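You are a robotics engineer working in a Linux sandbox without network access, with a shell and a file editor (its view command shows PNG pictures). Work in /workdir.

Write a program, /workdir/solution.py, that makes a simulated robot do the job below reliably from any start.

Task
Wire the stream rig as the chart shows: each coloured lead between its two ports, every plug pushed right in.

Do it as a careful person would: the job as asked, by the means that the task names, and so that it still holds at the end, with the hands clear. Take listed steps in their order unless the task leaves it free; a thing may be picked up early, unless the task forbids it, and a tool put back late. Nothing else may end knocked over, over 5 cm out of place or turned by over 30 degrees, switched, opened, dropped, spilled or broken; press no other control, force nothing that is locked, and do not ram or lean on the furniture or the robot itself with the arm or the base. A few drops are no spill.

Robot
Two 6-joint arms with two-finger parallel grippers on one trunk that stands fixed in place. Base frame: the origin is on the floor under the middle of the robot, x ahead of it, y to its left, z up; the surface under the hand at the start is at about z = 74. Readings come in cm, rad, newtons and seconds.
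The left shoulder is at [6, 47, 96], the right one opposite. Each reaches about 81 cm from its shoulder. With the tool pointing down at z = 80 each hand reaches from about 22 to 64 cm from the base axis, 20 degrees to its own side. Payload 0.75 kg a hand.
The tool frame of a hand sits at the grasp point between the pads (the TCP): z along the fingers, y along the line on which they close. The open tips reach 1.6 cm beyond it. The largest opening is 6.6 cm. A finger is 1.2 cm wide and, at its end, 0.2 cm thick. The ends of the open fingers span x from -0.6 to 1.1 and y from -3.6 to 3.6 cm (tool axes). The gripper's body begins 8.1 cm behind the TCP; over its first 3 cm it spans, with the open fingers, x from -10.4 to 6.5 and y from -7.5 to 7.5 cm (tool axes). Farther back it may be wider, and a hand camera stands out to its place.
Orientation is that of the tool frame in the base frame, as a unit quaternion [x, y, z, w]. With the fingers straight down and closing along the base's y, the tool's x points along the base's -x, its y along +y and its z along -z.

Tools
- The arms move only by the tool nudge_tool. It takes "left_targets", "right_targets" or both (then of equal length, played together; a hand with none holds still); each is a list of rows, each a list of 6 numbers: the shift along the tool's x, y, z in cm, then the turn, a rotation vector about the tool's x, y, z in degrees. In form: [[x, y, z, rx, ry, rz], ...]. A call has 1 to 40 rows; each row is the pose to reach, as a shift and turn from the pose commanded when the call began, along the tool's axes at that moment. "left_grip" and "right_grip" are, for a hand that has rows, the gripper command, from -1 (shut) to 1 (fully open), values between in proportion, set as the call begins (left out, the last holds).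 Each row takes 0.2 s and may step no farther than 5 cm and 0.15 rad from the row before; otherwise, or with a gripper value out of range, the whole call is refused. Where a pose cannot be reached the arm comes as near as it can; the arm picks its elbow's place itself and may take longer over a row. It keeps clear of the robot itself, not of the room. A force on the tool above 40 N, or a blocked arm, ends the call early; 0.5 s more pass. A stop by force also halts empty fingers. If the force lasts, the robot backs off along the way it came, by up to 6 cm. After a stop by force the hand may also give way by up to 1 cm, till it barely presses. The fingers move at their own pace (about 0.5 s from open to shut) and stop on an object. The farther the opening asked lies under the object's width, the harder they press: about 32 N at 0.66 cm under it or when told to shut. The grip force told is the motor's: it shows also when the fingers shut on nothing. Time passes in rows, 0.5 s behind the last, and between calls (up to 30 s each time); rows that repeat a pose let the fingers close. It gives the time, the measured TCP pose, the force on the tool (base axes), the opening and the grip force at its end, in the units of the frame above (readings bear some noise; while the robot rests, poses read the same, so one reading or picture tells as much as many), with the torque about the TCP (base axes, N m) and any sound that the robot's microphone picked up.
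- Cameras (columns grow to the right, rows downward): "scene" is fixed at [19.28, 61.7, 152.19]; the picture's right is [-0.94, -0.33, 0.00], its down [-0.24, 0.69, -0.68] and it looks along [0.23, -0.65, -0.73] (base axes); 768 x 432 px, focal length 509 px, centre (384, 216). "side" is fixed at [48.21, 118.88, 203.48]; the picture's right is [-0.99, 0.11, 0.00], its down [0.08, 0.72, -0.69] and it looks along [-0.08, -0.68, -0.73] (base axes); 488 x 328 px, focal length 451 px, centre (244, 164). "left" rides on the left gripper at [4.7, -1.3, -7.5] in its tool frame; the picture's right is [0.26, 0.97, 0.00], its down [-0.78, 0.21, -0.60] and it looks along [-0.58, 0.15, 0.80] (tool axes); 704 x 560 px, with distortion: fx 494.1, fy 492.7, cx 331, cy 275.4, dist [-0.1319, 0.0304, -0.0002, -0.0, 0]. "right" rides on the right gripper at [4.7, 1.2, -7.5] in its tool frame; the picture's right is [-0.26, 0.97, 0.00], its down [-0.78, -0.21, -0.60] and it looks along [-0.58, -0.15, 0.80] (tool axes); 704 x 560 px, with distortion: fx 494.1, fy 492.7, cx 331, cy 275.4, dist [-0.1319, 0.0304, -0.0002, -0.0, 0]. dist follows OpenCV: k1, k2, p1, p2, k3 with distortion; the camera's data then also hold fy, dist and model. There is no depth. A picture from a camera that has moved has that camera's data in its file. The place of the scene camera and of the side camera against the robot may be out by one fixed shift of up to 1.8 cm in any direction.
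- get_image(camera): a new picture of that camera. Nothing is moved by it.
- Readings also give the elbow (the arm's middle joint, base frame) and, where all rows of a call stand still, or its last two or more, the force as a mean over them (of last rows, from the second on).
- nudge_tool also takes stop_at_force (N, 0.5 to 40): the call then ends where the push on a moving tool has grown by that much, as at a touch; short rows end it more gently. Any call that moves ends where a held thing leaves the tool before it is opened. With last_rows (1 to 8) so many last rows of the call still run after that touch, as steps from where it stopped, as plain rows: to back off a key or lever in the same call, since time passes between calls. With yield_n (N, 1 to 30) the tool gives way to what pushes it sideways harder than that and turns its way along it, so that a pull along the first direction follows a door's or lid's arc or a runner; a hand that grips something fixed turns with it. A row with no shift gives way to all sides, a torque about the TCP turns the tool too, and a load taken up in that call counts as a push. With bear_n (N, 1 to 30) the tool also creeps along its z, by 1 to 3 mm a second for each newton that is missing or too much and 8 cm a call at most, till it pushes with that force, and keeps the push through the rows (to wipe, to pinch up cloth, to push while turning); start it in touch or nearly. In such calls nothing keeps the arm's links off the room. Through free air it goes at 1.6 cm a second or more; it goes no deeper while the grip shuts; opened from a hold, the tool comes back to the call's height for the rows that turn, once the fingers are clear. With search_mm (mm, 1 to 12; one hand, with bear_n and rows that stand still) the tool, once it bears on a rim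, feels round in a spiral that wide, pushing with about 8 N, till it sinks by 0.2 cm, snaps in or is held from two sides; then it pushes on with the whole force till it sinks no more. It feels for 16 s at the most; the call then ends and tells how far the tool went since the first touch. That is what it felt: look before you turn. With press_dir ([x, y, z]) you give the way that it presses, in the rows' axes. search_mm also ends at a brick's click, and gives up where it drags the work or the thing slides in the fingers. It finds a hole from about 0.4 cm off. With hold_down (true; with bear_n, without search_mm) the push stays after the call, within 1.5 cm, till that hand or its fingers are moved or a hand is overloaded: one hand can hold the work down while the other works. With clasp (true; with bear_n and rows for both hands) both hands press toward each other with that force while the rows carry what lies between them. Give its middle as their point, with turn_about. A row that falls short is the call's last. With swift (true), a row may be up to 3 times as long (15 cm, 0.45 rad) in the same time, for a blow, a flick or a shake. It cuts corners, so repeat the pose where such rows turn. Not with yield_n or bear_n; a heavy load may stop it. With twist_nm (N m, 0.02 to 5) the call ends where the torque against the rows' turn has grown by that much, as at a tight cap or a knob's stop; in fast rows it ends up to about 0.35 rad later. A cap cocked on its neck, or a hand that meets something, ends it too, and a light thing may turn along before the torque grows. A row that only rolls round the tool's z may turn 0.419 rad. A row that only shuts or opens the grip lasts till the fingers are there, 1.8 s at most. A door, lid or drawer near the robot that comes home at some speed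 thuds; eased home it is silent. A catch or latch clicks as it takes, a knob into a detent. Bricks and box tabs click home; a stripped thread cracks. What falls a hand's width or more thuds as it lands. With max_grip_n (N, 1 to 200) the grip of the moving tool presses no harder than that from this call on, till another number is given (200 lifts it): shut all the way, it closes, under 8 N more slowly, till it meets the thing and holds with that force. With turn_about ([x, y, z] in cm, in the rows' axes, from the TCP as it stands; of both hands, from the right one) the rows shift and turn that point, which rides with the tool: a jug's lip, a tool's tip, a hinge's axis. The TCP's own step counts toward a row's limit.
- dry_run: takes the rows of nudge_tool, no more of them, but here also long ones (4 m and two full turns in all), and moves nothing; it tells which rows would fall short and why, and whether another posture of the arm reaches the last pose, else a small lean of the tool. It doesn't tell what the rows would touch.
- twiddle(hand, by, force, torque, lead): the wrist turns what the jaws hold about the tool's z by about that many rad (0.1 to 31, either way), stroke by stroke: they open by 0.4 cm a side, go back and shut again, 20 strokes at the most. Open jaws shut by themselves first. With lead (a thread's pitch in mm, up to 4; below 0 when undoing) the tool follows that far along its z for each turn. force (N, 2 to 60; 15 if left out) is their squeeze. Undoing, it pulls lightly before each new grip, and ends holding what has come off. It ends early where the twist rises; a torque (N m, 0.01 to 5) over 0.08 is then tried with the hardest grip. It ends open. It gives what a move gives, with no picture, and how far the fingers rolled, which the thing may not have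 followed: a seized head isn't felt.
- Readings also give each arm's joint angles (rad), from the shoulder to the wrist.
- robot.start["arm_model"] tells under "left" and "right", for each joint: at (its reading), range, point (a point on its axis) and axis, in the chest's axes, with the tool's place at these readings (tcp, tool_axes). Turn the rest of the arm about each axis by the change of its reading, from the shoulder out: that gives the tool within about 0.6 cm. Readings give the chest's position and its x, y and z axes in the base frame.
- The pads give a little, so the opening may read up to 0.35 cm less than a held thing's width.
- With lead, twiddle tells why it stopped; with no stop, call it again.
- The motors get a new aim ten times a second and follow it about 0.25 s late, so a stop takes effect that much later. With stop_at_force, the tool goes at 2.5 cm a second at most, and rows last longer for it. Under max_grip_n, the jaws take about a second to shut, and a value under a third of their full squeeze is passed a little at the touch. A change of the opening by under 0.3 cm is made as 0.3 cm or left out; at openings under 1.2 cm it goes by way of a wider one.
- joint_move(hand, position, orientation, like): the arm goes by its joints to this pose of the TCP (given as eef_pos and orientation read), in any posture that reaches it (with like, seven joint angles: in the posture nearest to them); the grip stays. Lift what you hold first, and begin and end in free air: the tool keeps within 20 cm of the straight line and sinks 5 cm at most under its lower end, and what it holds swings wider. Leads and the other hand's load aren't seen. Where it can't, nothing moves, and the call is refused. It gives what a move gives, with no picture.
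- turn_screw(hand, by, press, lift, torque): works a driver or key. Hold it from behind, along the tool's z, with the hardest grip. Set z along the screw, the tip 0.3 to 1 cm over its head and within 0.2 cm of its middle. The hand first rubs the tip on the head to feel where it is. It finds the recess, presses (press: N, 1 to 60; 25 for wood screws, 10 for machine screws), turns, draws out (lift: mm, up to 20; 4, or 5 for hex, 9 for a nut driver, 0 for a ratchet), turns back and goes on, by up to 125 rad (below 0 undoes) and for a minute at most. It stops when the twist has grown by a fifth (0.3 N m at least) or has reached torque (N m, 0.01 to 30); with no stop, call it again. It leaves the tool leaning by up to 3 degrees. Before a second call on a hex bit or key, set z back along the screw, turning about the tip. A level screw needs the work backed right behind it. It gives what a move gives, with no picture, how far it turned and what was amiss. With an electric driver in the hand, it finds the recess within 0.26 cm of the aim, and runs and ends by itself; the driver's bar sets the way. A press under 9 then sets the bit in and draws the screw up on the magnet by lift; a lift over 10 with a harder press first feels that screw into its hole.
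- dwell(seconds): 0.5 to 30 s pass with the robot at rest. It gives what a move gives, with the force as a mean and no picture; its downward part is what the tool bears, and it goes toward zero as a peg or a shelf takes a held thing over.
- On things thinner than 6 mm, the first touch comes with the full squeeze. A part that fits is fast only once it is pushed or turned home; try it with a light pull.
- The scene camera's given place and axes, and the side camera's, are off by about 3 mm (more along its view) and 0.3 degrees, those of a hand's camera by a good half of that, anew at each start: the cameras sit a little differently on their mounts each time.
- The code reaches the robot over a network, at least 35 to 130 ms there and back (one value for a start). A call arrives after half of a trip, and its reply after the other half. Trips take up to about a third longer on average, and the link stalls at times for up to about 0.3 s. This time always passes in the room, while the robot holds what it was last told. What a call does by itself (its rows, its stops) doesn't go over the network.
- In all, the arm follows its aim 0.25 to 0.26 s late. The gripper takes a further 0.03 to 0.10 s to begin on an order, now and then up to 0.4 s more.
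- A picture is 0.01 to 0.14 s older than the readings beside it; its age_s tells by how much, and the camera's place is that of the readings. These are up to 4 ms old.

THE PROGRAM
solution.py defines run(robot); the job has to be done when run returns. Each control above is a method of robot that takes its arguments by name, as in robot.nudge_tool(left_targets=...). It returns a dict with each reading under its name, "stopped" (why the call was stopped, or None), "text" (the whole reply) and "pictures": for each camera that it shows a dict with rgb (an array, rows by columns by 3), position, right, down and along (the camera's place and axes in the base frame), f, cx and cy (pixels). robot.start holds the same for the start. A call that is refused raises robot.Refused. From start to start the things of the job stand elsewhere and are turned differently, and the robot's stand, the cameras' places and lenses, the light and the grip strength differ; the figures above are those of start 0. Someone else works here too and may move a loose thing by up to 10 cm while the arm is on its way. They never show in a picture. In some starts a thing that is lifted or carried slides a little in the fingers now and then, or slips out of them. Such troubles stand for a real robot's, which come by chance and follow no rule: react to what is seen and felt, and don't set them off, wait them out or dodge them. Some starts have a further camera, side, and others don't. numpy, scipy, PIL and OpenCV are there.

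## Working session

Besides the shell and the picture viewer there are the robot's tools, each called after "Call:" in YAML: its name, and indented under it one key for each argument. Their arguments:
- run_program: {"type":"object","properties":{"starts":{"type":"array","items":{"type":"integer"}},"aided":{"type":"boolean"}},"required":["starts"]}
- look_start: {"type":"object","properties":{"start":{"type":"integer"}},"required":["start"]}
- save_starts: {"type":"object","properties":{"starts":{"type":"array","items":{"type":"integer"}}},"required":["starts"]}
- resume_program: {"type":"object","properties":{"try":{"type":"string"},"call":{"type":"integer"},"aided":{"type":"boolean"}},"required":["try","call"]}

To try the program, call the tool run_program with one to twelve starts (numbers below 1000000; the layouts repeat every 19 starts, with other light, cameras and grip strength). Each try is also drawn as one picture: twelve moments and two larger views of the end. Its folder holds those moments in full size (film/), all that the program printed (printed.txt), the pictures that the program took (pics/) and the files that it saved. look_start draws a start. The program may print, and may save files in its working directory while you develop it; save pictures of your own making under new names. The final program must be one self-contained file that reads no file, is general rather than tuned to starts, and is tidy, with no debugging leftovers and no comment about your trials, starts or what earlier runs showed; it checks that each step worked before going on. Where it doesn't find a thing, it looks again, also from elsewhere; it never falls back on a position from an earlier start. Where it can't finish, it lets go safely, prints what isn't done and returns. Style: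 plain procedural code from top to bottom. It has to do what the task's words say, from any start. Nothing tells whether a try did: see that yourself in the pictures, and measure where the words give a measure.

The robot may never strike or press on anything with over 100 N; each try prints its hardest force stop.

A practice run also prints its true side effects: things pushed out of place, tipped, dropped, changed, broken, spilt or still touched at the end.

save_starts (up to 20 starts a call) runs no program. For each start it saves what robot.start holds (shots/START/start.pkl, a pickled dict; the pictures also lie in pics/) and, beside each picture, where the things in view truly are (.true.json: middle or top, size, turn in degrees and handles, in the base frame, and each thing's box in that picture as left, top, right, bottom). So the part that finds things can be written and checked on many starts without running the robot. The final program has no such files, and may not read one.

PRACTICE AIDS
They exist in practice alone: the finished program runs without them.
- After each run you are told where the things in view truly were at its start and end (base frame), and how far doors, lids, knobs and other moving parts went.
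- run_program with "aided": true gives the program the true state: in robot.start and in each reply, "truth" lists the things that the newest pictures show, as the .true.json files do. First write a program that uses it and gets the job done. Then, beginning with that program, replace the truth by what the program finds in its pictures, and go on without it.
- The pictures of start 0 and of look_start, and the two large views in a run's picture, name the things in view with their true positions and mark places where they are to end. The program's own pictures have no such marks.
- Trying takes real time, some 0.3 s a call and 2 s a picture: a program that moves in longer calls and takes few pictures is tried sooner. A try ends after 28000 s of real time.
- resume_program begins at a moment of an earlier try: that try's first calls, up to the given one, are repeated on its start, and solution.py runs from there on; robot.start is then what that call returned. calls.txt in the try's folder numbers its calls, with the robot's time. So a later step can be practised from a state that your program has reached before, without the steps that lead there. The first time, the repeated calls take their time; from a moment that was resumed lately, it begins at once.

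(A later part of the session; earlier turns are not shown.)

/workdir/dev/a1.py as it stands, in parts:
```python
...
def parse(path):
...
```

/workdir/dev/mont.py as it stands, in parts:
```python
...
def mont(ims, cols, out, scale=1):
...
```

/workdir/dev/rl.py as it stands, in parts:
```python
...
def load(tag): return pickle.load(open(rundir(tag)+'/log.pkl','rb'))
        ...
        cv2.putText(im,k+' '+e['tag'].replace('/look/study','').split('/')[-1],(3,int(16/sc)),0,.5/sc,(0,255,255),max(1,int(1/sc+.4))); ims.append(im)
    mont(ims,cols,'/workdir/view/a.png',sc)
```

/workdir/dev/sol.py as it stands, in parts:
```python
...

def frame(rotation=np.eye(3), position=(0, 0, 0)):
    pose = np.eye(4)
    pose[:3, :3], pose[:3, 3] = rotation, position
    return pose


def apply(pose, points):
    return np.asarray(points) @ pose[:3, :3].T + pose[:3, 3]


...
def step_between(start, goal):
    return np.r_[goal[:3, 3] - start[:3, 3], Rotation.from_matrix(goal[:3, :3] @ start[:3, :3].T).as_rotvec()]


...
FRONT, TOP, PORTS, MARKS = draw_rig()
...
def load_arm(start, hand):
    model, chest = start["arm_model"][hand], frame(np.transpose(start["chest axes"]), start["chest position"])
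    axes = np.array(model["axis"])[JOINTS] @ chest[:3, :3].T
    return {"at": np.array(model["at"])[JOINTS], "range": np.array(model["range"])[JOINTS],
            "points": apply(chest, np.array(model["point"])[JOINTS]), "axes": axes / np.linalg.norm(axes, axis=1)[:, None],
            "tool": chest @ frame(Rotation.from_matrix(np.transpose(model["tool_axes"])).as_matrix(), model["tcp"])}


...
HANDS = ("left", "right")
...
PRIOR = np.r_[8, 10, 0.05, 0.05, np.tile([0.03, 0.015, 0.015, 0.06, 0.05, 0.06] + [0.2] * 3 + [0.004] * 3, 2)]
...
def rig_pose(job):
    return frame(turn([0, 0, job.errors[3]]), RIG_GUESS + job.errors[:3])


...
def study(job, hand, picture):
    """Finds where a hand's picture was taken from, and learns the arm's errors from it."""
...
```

```bash
cd /workdir/dev; cat > a3.py <<'EOF'
from a1 import *
rows=[]
for n,path in enumerate(sys.argv[1:]):
    out=parse(path)
    for h in HANDS:
        O=[o for o in out if o['h']==h]
        for y in dict.fromkeys(o['tag'].split()[0] for o in O if o['tag']!='cal'):
            X=[o for o in O if o['tag']==y+' x']; z=X[0]
            for o in X:
                F=np.array(o['r'][h+'_mean force']); d=step_between(z['P'],o['P'])
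                lag=(o['qc']-o['qj'])-(z['qc']-z['qj']); tau=-o['J'].T@np.r_[(F-z['r'][h+'_mean force'])/100,0,0,0]
                print(h[0],y,'d',d[:3].round(2),np.degrees(d[3:]),'F',F,np.array(o['r'][h+'_ft_torque']),'lag',lag*1000,'tau',tau)
            rows.append(tau/lag)
print(np.array(rows))
EOF
python3 a3.py ../runs/014_start17/exp.pkl ../runs/014_start8/exp.pkl
```

```text
l 33 d [0. 0. 0.] [0. 0. 0.] F [-4.8  1.3  2.5] [ 0.1 -0.   0. ] lag [0. 0. 0. 0. 0. 0.] tau [0. 0. 0. 0. 0. 0.]
l 33 d [0.6 0.  0. ] [0. 0. 0.] F [-4.6  1.2  2.7] [ 0.2 -0.   0. ] lag [ 0.5 -2.   3.7 -7.2  0.4 10.3] tau [-0.   0.1  0.2  0.   0.   0. ]
l 33 d [1.  0.  0.1] [-0.  -0.   0.1] F [-4.8  0.9  3. ] [ 0.1 -0.1  0. ] lag [  2.1   2.2   1.1 -10.1   1.3  10.4] tau [-0.2  0.2  0.2  0.   0.1  0. ]
l 33 d [1.6 0.1 0.1] [-0.   0.1  0.1] F [-4.9  1.1  2.9] [ 0.2 -0.   0. ] lag [  2.9  -0.5   4.3 -18.5   0.7  22.1] tau [-0.1  0.2  0.1  0.   0.   0. ]
l 33 d [2.  0.1 0.1] [-0.   0.1  0.1] F [-4.5  1.4  2.9] [ 0.1 -0.1  0. ] lag [  1.7   1.9   1.4 -17.8   0.7  19.9] tau [ 0.1  0.2  0.2  0.  -0.   0. ]
l 33 d [2.1 0.1 0. ] [-0.   0.4  0.1] F [-21.8   4.9  14. ] [-0.1  0.  -0.1] lag [ -0.3   9.4 -11.8 -20.   -0.9  19.6] tau [-0.3  2.6 -3.7 -0.3 -0.8 -0. ]
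l 12 d [0. 0. 0.] [0. 0. 0.] F [-5.4  5.   2.4] [-0.1 -0.1 -0.1] lag [0. 0. 0. 0. 0. 0.] tau [0. 0. 0. 0. 0. 0.]
l 12 d [ 0.5 -0.1  0. ] [-0.2 -0.   0.3] F [-5.   5.2  2.2] [-0.1 -0.  -0.1] lag [-0.3 -1.7  5.  -7.4 -3.6  0.3] tau [ 0.2 -0.1 -0.   0.  -0.   0. ]
l 12 d [ 1.  -0.  -0.1] [-0.2 -0.   0.3] F [-5.3  5.1  2.1] [-0.1 -0.  -0.1] lag [ 1.5 -4.2  3.4 -2.8 -0.9 -2.4] tau [ 0.1 -0.1 -0.1 -0.  -0.  -0. ]
l 12 d [ 1.6 -0.1  0. ] [-0.2  0.1  0.2] F [-5.7  5.4  2.2] [-0.1 -0.1 -0.1] lag [-0.6 -3.6  5.6 -8.9 -5.   2.8] tau [ 0.1 -0.1 -0.2 -0.  -0.1 -0. ]
l 12 d [ 2.  -0.2 -0.1] [-0.3  0.1  0.3] F [-5.5  5.   2.2] [-0.1 -0.1 -0.1] lag [-2.6 -5.7  8.4 -6.9 -2.7 -3. ] tau [-0.  -0.1 -0.1 -0.  -0.  -0. ]
l 12 d [ 2.  -0.3 -0.1] [0.  0.5 0.4] F [-15.1  10.4   7.3] [-0. -0. -0.] lag [ -9.5  -0.5  -2.4 -10.9 -13.1  -3.8] tau [-0.7  0.9 -2.2 -0.4 -1.3 -0. ]
l 12 d [ 2.  -0.3 -0.1] [0.4 0.9 0.7] F [-26.9  17.1  15. ] [ 0.  0. -0.] lag [-17.3   4.7  -9.5 -17.6 -25.1  -8.8] tau [-1.5  3.1 -4.2 -0.9 -3.  -0. ]
l 2 d [0. 0. 0.] [0. 0. 0.] F [-5.5  7.7  1.9] [-0.1 -0.1 -0.1] lag [0. 0. 0. 0. 0. 0.] tau [0. 0. 0. 0. 0. 0.]
l 2 d [ 0.5 -0.  -0.1] [-0.1  0.1  0.1] F [-6.   8.   1.9] [-0.1 -0.  -0.1] lag [-0.3 -1.2 -1.1 -0.3  3.  -1.7] tau [-0.1 -0.1 -0.2 -0.  -0.1 -0. ]
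l 2 d [ 1.   0.  -0.1] [-0.1  0.  -0. ] F [-6.4  8.1  2.6] [-0.1 -0.1 -0.1] lag [-0.6 -0.1 -1.8  0.7  1.3  1.4] tau [-0.2  0.3 -0.  -0.  -0.1 -0. ]
l 2 d [1.6 0.1 0. ] [-0.1  0.  -0. ] F [-6.4  7.8  2.1] [-0.  -0.1 -0.1] lag [ 0.2  2.4 -2.3 -1.2  1.   2.3] tau [-0.3  0.  -0.1 -0.1 -0.1 -0. ]
l 2 d [ 1.6 -0.1 -0. ] [0.2 0.7 0.1] F [-15.7  14.9   8.1] [-0.  -0.1 -0. ] lag [ -6.9   3.3  -1.7 -10.8 -11.8   7. ] tau [-1.   1.8 -1.4 -0.4 -1.6 -0. ]
l 2 d [ 1.6 -0.2 -0.1] [0.7 1.  0.3] F [-24.1  20.8  12.3] [ 0.1 -0.  -0. ] lag [-13.9   7.5  -5.9 -17.1 -23.1   7.2] tau [-1.7  2.7 -2.8 -0.7 -3.  -0. ]
r -28 d [0. 0. 0.] [0. 0. 0.] F [-4.7 -2.5  2.6] [-0.1 -0.  -0. ] lag [0. 0. 0. 0. 0. 0.] tau [0. 0. 0. 0. 0. 0.]
r -28 d [ 0.5  0.1 -0.1] [-0.   0.1 -0. ] F [-4.5 -2.4  2.7] [-0.1  0.  -0. ] lag [-1.4 -3.2  2.  -1.7  0.3 -1.2] tau [0.  0.1 0.1 0.  0.  0. ]
r -28 d [ 1.   0.1 -0.2] [-0.   0.1  0.1] F [-4.5 -2.1  2.8] [-0.1 -0.   0. ] lag [-1.6 -6.2  3.8 -1.   0.8 -1.6] tau [-0.1  0.2  0.2  0.   0.1  0. ]
r -28 d [ 1.5  0.3 -0.1] [0.1 0.1 0. ] F [-4.7 -2.8  2.8] [0. 0. 0.] lag [-2.7 -4.2  5.4 -6.3  1.7  1.9] tau [ 0.1  0.1  0.   0.  -0.1 -0. ]
r -28 d [ 1.6  0.3 -0.1] [-0.1  0.6 -0. ] F [-15.7  -7.    9.5] [0.  0.1 0.1] lag [ -6.7   1.1  -4.3 -14.3  -2.1   5.5] tau [-0.2  1.5 -2.5 -0.3 -1.  -0. ]
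r -28 d [ 1.6  0.3 -0.1] [-0.3  1.  -0.1] F [-26.4 -10.3  15.7] [0. 0. 0.] lag [-14.5   9.4 -17.2 -18.9  -9.4   3.7] tau [-1.   2.8 -4.9 -0.7 -1.8 -0. ]
r -13 d [0. 0. 0.] [0. 0. 0.] F [-5.1 -5.5  2.1] [ 0.1 -0.1  0.1] lag [0. 0. 0. 0. 0. 0.] tau [0. 0. 0. 0. 0. 0.]
r -13 d [0.5 0.  0.1] [0. 0. 0.] F [-5.1 -5.5  2.4] [ 0.1 -0.1  0.1] lag [-0.3  2.5  1.  -1.4 -2.   2.1] tau [-0.   0.2  0.1  0.   0.   0. ]
r -13 d [ 1.1 -0.   0. ] [0. 0. 0.] F [-5.2 -6.1  2.5] [ 0.1 -0.1  0.1] lag [ 1.6  0.4  1.5  0.3 -0.6  0.2] tau [ 0.2  0.1 -0.   0.  -0.1 -0. ]
r -13 d [1.5 0.1 0. ] [0. 0. 0.] F [-5.4 -5.5  1.9] [ 0.1 -0.   0. ] lag [-0.5 -1.6  3.6 -2.7 -1.9  1.1] tau [-0.2 -0.2 -0.1 -0.  -0.   0. ]
r -13 d [ 1.6  0.2 -0. ] [-0.4  0.5 -0.3] F [-15.1 -11.3   7.6] [ 0. -0.  0.] lag [ -7.5   1.7  -0.9  -8.7 -13.9  -1. ] tau [-0.9  1.4 -1.8 -0.4 -1.4 -0. ]
r -13 d [ 1.6  0.2 -0. ] [-0.7  0.8 -0.2] F [-21.1 -15.5  11.1] [-0.1  0.   0. ] lag [-14.4   8.2 -12.  -10.5 -21.5  -4.3] tau [-1.2  2.2 -3.1 -0.7 -2.4 -0. ]
l 33 d [0. 0. 0.] [0. 0. 0.] F [-4.8  2.4  2.3] [ 0.1 -0.1  0.1] lag [0. 0. 0. 0. 0. 0.] tau [0. 0. 0. 0. 0. 0.]
l 33 d [ 0.3 -0.1 -0.2] [ 0.   0.  -0.1] F [-4.5  2.4  2.7] [ 0.1 -0.1  0.1] lag [ -3.8  -5.2  -3.7  21.5  -1.8 -22.8] tau [ 0.1  0.2  0.2  0.  -0.  -0. ]
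l 33 d [ 0.9 -0.1 -0.3] [-0.1  0.1 -0. ] F [-4.1  2.5  3. ] [ 0.1 -0.1  0. ] lag [ -3.5  -7.4  -2.5  27.7  -2.4 -31.3] tau [ 0.2  0.4  0.4  0.  -0.1 -0. ]
l 33 d [ 1.4 -0.2 -0.2] [0. 0. 0.] F [-4.8  2.3  2.5] [ 0.1 -0.1  0.1] lag [ -3.   -6.5  -2.5  18.8  -0.8 -20.5] tau [-0.   0.1  0.1  0.   0.  -0. ]
l 33 d [ 1.5 -0.2 -0.2] [0.  0.4 0. ] F [-15.3   5.5   8.9] [ 0.2 -0.   0.1] lag [ -7.3  -1.4 -10.7   4.1  -3.9 -11.6] tau [-0.7  1.2 -2.6 -0.3 -0.2  0. ]
l 33 d [ 1.6 -0.3 -0.3] [ 0.3  0.7 -0. ] F [-24.6   8.6  15.4] [0.3 0.  0.1] lag [-13.5   2.7 -24.    4.5  -6.6 -16.7] tau [-1.1  2.5 -4.8 -0.6 -0.5  0. ]
l 12 d [0. 0. 0.] [0. 0. 0.] F [-4.4  6.   2.5] [ 0.1 -0.1  0.1] lag [0. 0. 0. 0. 0. 0.] tau [0. 0. 0. 0. 0. 0.]
l 12 d [0.6 0.  0.1] [0. 0. 0.] F [-5.   6.1  2.5] [ 0.1 -0.1  0. ] lag [ 3.   0.8 -0.3 -0.1  0.9  3. ] tau [-0.2 -0.1 -0.1 -0.1 -0.   0. ]
l 12 d [ 1.1  0.1 -0. ] [ 0.2 -0.  -0.2] F [-4.6  5.8  2.3] [ 0.1 -0.   0.1] lag [ 4.1 -0.3 -3.9  3.9  3.   1. ] tau [-0.2 -0.1 -0.1 -0.   0.   0. ]
l 12 d [ 1.6 -0.  -0. ] [ 0.   0.  -0.1] F [-4.5  6.5  2.1] [ 0. -0.  0.] lag [ 2.3 -1.2 -2.8  4.2  4.4 -3.2] tau [ 0.2 -0.3 -0.3 -0.  -0.1  0. ]
l 12 d [ 1.6 -0.1 -0. ] [ 0.1  0.2 -0.3] F [-9.   8.7  3.8] [-0.  -0.  -0.1] lag [ -5.4   4.1 -10.2  -2.3   3.   -0.6] tau [-0.7 -0.1 -1.3 -0.4 -0.5  0. ]
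l 12 d [ 1.7 -0.4 -0.1] [ 0.3  0.7 -0.4] F [-15.4  12.4   7.3] [ 0. -0.  0.] lag [-14.1   1.6 -12.8  -8.6  -2.1  -4.1] tau [-1.7  0.7 -2.5 -0.7 -1.3  0. ]
l 12 d [ 1.7 -0.6 -0.2] [ 0.6  0.9 -0.5] F [-20.   15.5   9.3] [0.1 0.1 0.1] lag [-21.6   5.1 -17.8 -11.6  -7.   -4.8] tau [-2.3  0.9 -3.7 -1.  -2.   0. ]
l 2 d [0. 0. 0.] [0. 0. 0.] F [-5.4  9.9  2.5] [-0.1 -0.  -0.1] lag [0. 0. 0. 0. 0. 0.] tau [0. 0. 0. 0. 0. 0.]
l 2 d [ 0.3 -0.1  0.1] [ 0.   0.  -0.1] F [-5.7 10.3  2.1] [-0.1 -0.1 -0.1] lag [-2.7  2.9 -0.5 -0.4 -2.8  1.4] tau [ 0.  -0.3 -0.3 -0.1 -0.1  0. ]
l 2 d [ 0.8 -0.1  0.1] [ 0.1 -0.  -0.1] F [-5.2 10.2  2.6] [-0.1 -0.1 -0.1] lag [-3.3  1.3  1.1 -2.5 -4.2  1.5] tau [ 0.3  0.1  0.   0.1 -0.1 -0. ]
l 2 d [ 1.3 -0.2  0.2] [-0.1  0.  -0.1] F [-5.8 11.   2.1] [-0.1 -0.1 -0.1] lag [-1.9  3.  -1.2 -2.4 -1.2  0.2] tau [ 0.3 -0.4 -0.4 -0.1 -0.2  0. ]
l 2 d [ 1.4 -0.3  0.2] [ 0.2  0.4 -0.1] F [-10.1  13.3   4.4] [-0.  -0.1 -0. ] lag [-9.4  3.4 -4.5 -4.9 -7.7 -0.5] tau [-0.9  0.3 -0.7 -0.3 -0.7  0. ]
l 2 d [ 1.4 -0.5  0.1] [ 0.3  0.5 -0.2] F [-13.1  15.4   5.5] [ 0.1 -0.   0.1] lag [-18.8   3.2  -4.9  -9.2 -12.7  -0.6] tau [-1.5  0.5 -1.1 -0.5 -1.2  0. ]
l 2 d [ 1.4 -0.9  0. ] [ 0.6  0.9 -0.7] F [-16.3  18.2   6.5] [-0. -0. -0.] lag [-26.2   1.4  -2.4 -15.1 -18.2   4.9] tau [-2.   0.5 -1.8 -0.7 -1.8  0. ]
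r -28 d [0. 0. 0.] [0. 0. 0.] F [-4.2 -2.1  2.1] [-0.1 -0.1 -0.1] lag [0. 0. 0. 0. 0. 0.] tau [0. 0. 0. 0. 0. 0.]
r -28 d [ 0.6  0.  -0. ] [ 0.  -0.  -0.1] F [-4.1 -1.6  2.5] [-0.1 -0.1 -0.1] lag [ 2.5 -0.9  1.2 -1.2  0.1  3.2] tau [-0.2  0.3  0.3  0.   0.1  0. ]
r -28 d [ 1.1 -0.  -0. ] [ 0.   0.1 -0.1] F [-4.3 -1.9  2.3] [-0.1 -0.1 -0.1] lag [ 3.1 -0.6  2.3 -1.1  1.6  3.3] tau [-0.1  0.1  0.   0.   0.   0. ]
r -28 d [ 1.4 -0.  -0.1] [-0.   0.1 -0. ] F [-8.  -2.7  4.9] [-0.2 -0.  -0.1] lag [ 1.9  0.7 -3.8 -1.   0.2  3.6] tau [-0.4  0.6 -0.8 -0.1 -0.  -0. ]
r -28 d [ 1.5  0.1 -0.3] [-0.2  0.6  0.1] F [-18.   -5.4  11.9] [-0.2 -0.  -0.1] lag [ -5.1   0.1 -13.1   9.8  -1.7 -15.6] tau [-0.9  2.  -3.2 -0.4 -0.2 -0. ]
r -28 d [ 1.5  0.1 -0.4] [-0.3  1.   0. ] F [-26.9  -8.9  16.6] [-0.2  0.  -0.1] lag [-11.    4.5 -24.4  -1.2  -4.3 -10.9] tau [-0.9  2.4 -5.9 -0.7 -0.6 -0. ]
r -13 d [0. 0. 0.] [0. 0. 0.] F [-3.9 -3.9  2.4] [-0.1 -0.1 -0.1] lag [0. 0. 0. 0. 0. 0.] tau [0. 0. 0. 0. 0. 0.]
r -13 d [ 0.4  0.2 -0.1] [0.1 0.1 0.1] F [-3.9 -4.3  2.5] [ 0.  -0.1  0.1] lag [-3.2 -3.2  4.4 -6.6 -0.1  2.8] tau [ 0.1 -0.  -0.1 -0.  -0.1 -0. ]
r -13 d [ 1.   0.3 -0.1] [0.  0.1 0.3] F [-4.2 -4.3  2.1] [-0.  -0.   0.1] lag [-4.3 -3.3  6.6 -4.9 -0.   2.4] tau [ 0.  -0.2 -0.3 -0.  -0.1 -0. ]
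r -13 d [ 1.5  0.3 -0.1] [0.1 0.1 0.1] F [-4.2 -4.5  2.8] [-0.  -0.   0.1] lag [-3.3 -4.3  5.6 -4.   0.3 -0.1] tau [ 0.1  0.1 -0.1 -0.  -0.1 -0. ]
r -13 d [ 1.7  0.4 -0.1] [0.1 0.4 0.1] F [-9.4 -7.2  5.6] [ 0. -0.  0.] lag [-7.2 -1.1  0.3 -6.8  0.8 -0.7] tau [-0.4  0.6 -1.4 -0.3 -0.6 -0. ]
r -13 d [ 1.7  0.5 -0.2] [-0.1  0.7  0.3] F [-15.9 -10.5   8.9] [0. 0. 0.] lag [-14.8   1.2  -6.5 -14.2  -4.3   0.3] tau [-1.1  1.1 -3.  -0.6 -1.3 -0. ]
r -13 d [ 1.8  0.8 -0.4] [-0.4  1.   0.4] F [-22.2 -13.3  11.9] [-0.   0.1  0. ] lag [-26.4   1.5 -10.3 -17.3 -10.2  -2.8] tau [-2.   1.5 -4.5 -1.  -1.8 -0. ]
[[1088.2  271.   316.7   15.9  914.    -0. ]
 [  84.4  650.9  445.5   48.7  119.9    0. ]
 [ 125.4  362.7  467.5   42.4  131.5   -0. ]
 [  67.7  299.2  284.3   35.8  192.3   -0.2]
 [  81.8  265.5  256.    62.9  111.7    0.2]
 [  84.3  927.8  200.5 -132.6   82.3   -0. ]
 [ 104.3  184.   205.1   90.1  284.7   -0.1]
 [  75.1  338.   764.4   46.7   97.3    0.1]
 [  85.1  541.1  241.3  526.4  141.3    0.1]
 [  77.2 1040.9  439.7   57.1  178.1    0.4]]
```

```bash
cd /workdir; ls shots | tr '\n' ' '; ls shots/0 shots/0/pics; sed -n 1,30p dev/t_top.py; cat dev/mont.py
```

```text
0 1 10 11 12 13 14 15 16 17 18 2 3 4 5 6 7 8 9 shots/0:
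pics
start.pkl

shots/0/pics:
000_left.json
000_left.png
000_left.true.json
000_right.json
000_right.png
000_right.true.json
000_scene.json
000_scene.png
000_scene.true.json
000_side.json
000_side.png
000_side.true.json
import sys,pickle; sys.path.insert(0,'/workdir/dev')
from dbg import *
from mont import mont
class R: pass
r=R(); r.start=pickle.load(open(f'shots/{sys.argv[1]}/start.pkl','rb'))
job=begin(r); ims=[]
for h in HANDS:
    v=study(job,h,r.start['pictures'][h])
    X,Y=np.meshgrid(np.arange(2,-28,-.1),np.arange(50,-50,-.1),indexing='ij')
    px=np.float32(project(v['camera'],np.dstack([X,Y,X*0+.7])))
    im=cv2.remap(v['rgb']*v['free'][...,None],px[...,0],px[...,1],cv2.INTER_LINEAR)
    im=np.uint8(np.clip(im[...,::-1]*1.5,0,255)).copy()
    for y in range(-40,50,10): cv2.putText(im,str(y),(int((50-y)*10),295),0,.4,(0,255,255)); cv2.line(im,(int((50-y)*10),0),(int((50-y)*10),300),(0,255,255))
    for x in (0,-10,-20): cv2.line(im,(0,(2-x)*10),(1000,(2-x)*10),(0,255,255))
    ims.append(im)
mont(ims,1,'view/a.png',1.3)
import sys, cv2, numpy as np
def mont(ims, cols, out, scale=1):
    h=max(i.shape[0] for i in ims); w=max(i.shape[1] for i in ims)
    rows=(len(ims)+cols-1)//cols
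    M=np.zeros((rows*h,cols*w,3),np.uint8)
    for k,i in enumerate(ims):
        if i.ndim==2: i=np.dstack([i]*3)
        M[k//cols*h:k//cols*h+i.shape[0],k%cols*w:k%cols*w+i.shape[1]]=i
    if scale!=1: M=cv2.resize(M,None,fx=scale,fy=scale,interpolation=cv2.INTER_AREA if scale<1 else cv2.INTER_CUBIC)
    cv2.imwrite(out,M)
if __name__=='__main__':
    out=sys.argv[1]; cols=int(sys.argv[2]); sc=float(sys.argv[3])
    mont([cv2.imread(f) for f in sys.argv[4:]],cols,out,sc)
```

```bash
cd /workdir; cat > dev/t_lay.py <<'EOF'
import sys,pickle; sys.path.insert(0,'/workdir/dev')
from sol import *
from mont import mont
ims=[]
for s in sys.argv[1:]:
    st=pickle.load(open(f'/workdir/shots/{s}/start.pkl','rb'))
    job = SimpleNamespace(reading=st, arms={hand: load_arm(st, hand) for hand in HANDS}, errors=np.zeros(28), doubt=np.diag(PRIOR ** 2), sightings=[])
    for h in HANDS: study(job,h,st['pictures'][h])
    X,Y=np.meshgrid(np.arange(2,-34,-.125),np.arange(48,-48,-.125),indexing='ij')
    P=apply(rig_pose(job),np.dstack([X,Y,X*0+.5])); p=st['pictures']['scene']
    L=(P-p['position'])@np.c_[p['right'],p['down'],p['along']]
    px=np.float32(L[...,:2]/L[...,2:]*p['f']+[p['cx'],p['cy']])
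    im=cv2.remap(p['rgb'],px[...,0],px[...,1],cv2.INTER_CUBIC)[...,::-1]
    im=np.uint8(np.clip(im*(170/np.percentile(im,80)),0,255)).copy()
    for k,port in enumerate(PORTS):
        col=dict(b=(255,80,0),k=(0,0,0),r=(0,0,255),y=(0,255,255),p=(255,0,200),g=(0,200,0),o=(0,140,255))['bkkrbyyrppgogo'[k]]
        cv2.circle(im,(int((48-port['y'])*8),10),7,col,-1)
    cv2.putText(im,s,(5,280),0,.9,(255,255,255),2); ims.append(im)
mont(ims,2,'/workdir/view/a.png',1)
EOF
python3 dev/t_lay.py 0 1 2 3 4 5 6 7 8 9; cp view/a.png view/b.png;  python3 dev/t_lay.py 10 11 12 13 14 15 16 17 18
```

```text
(no output)
```

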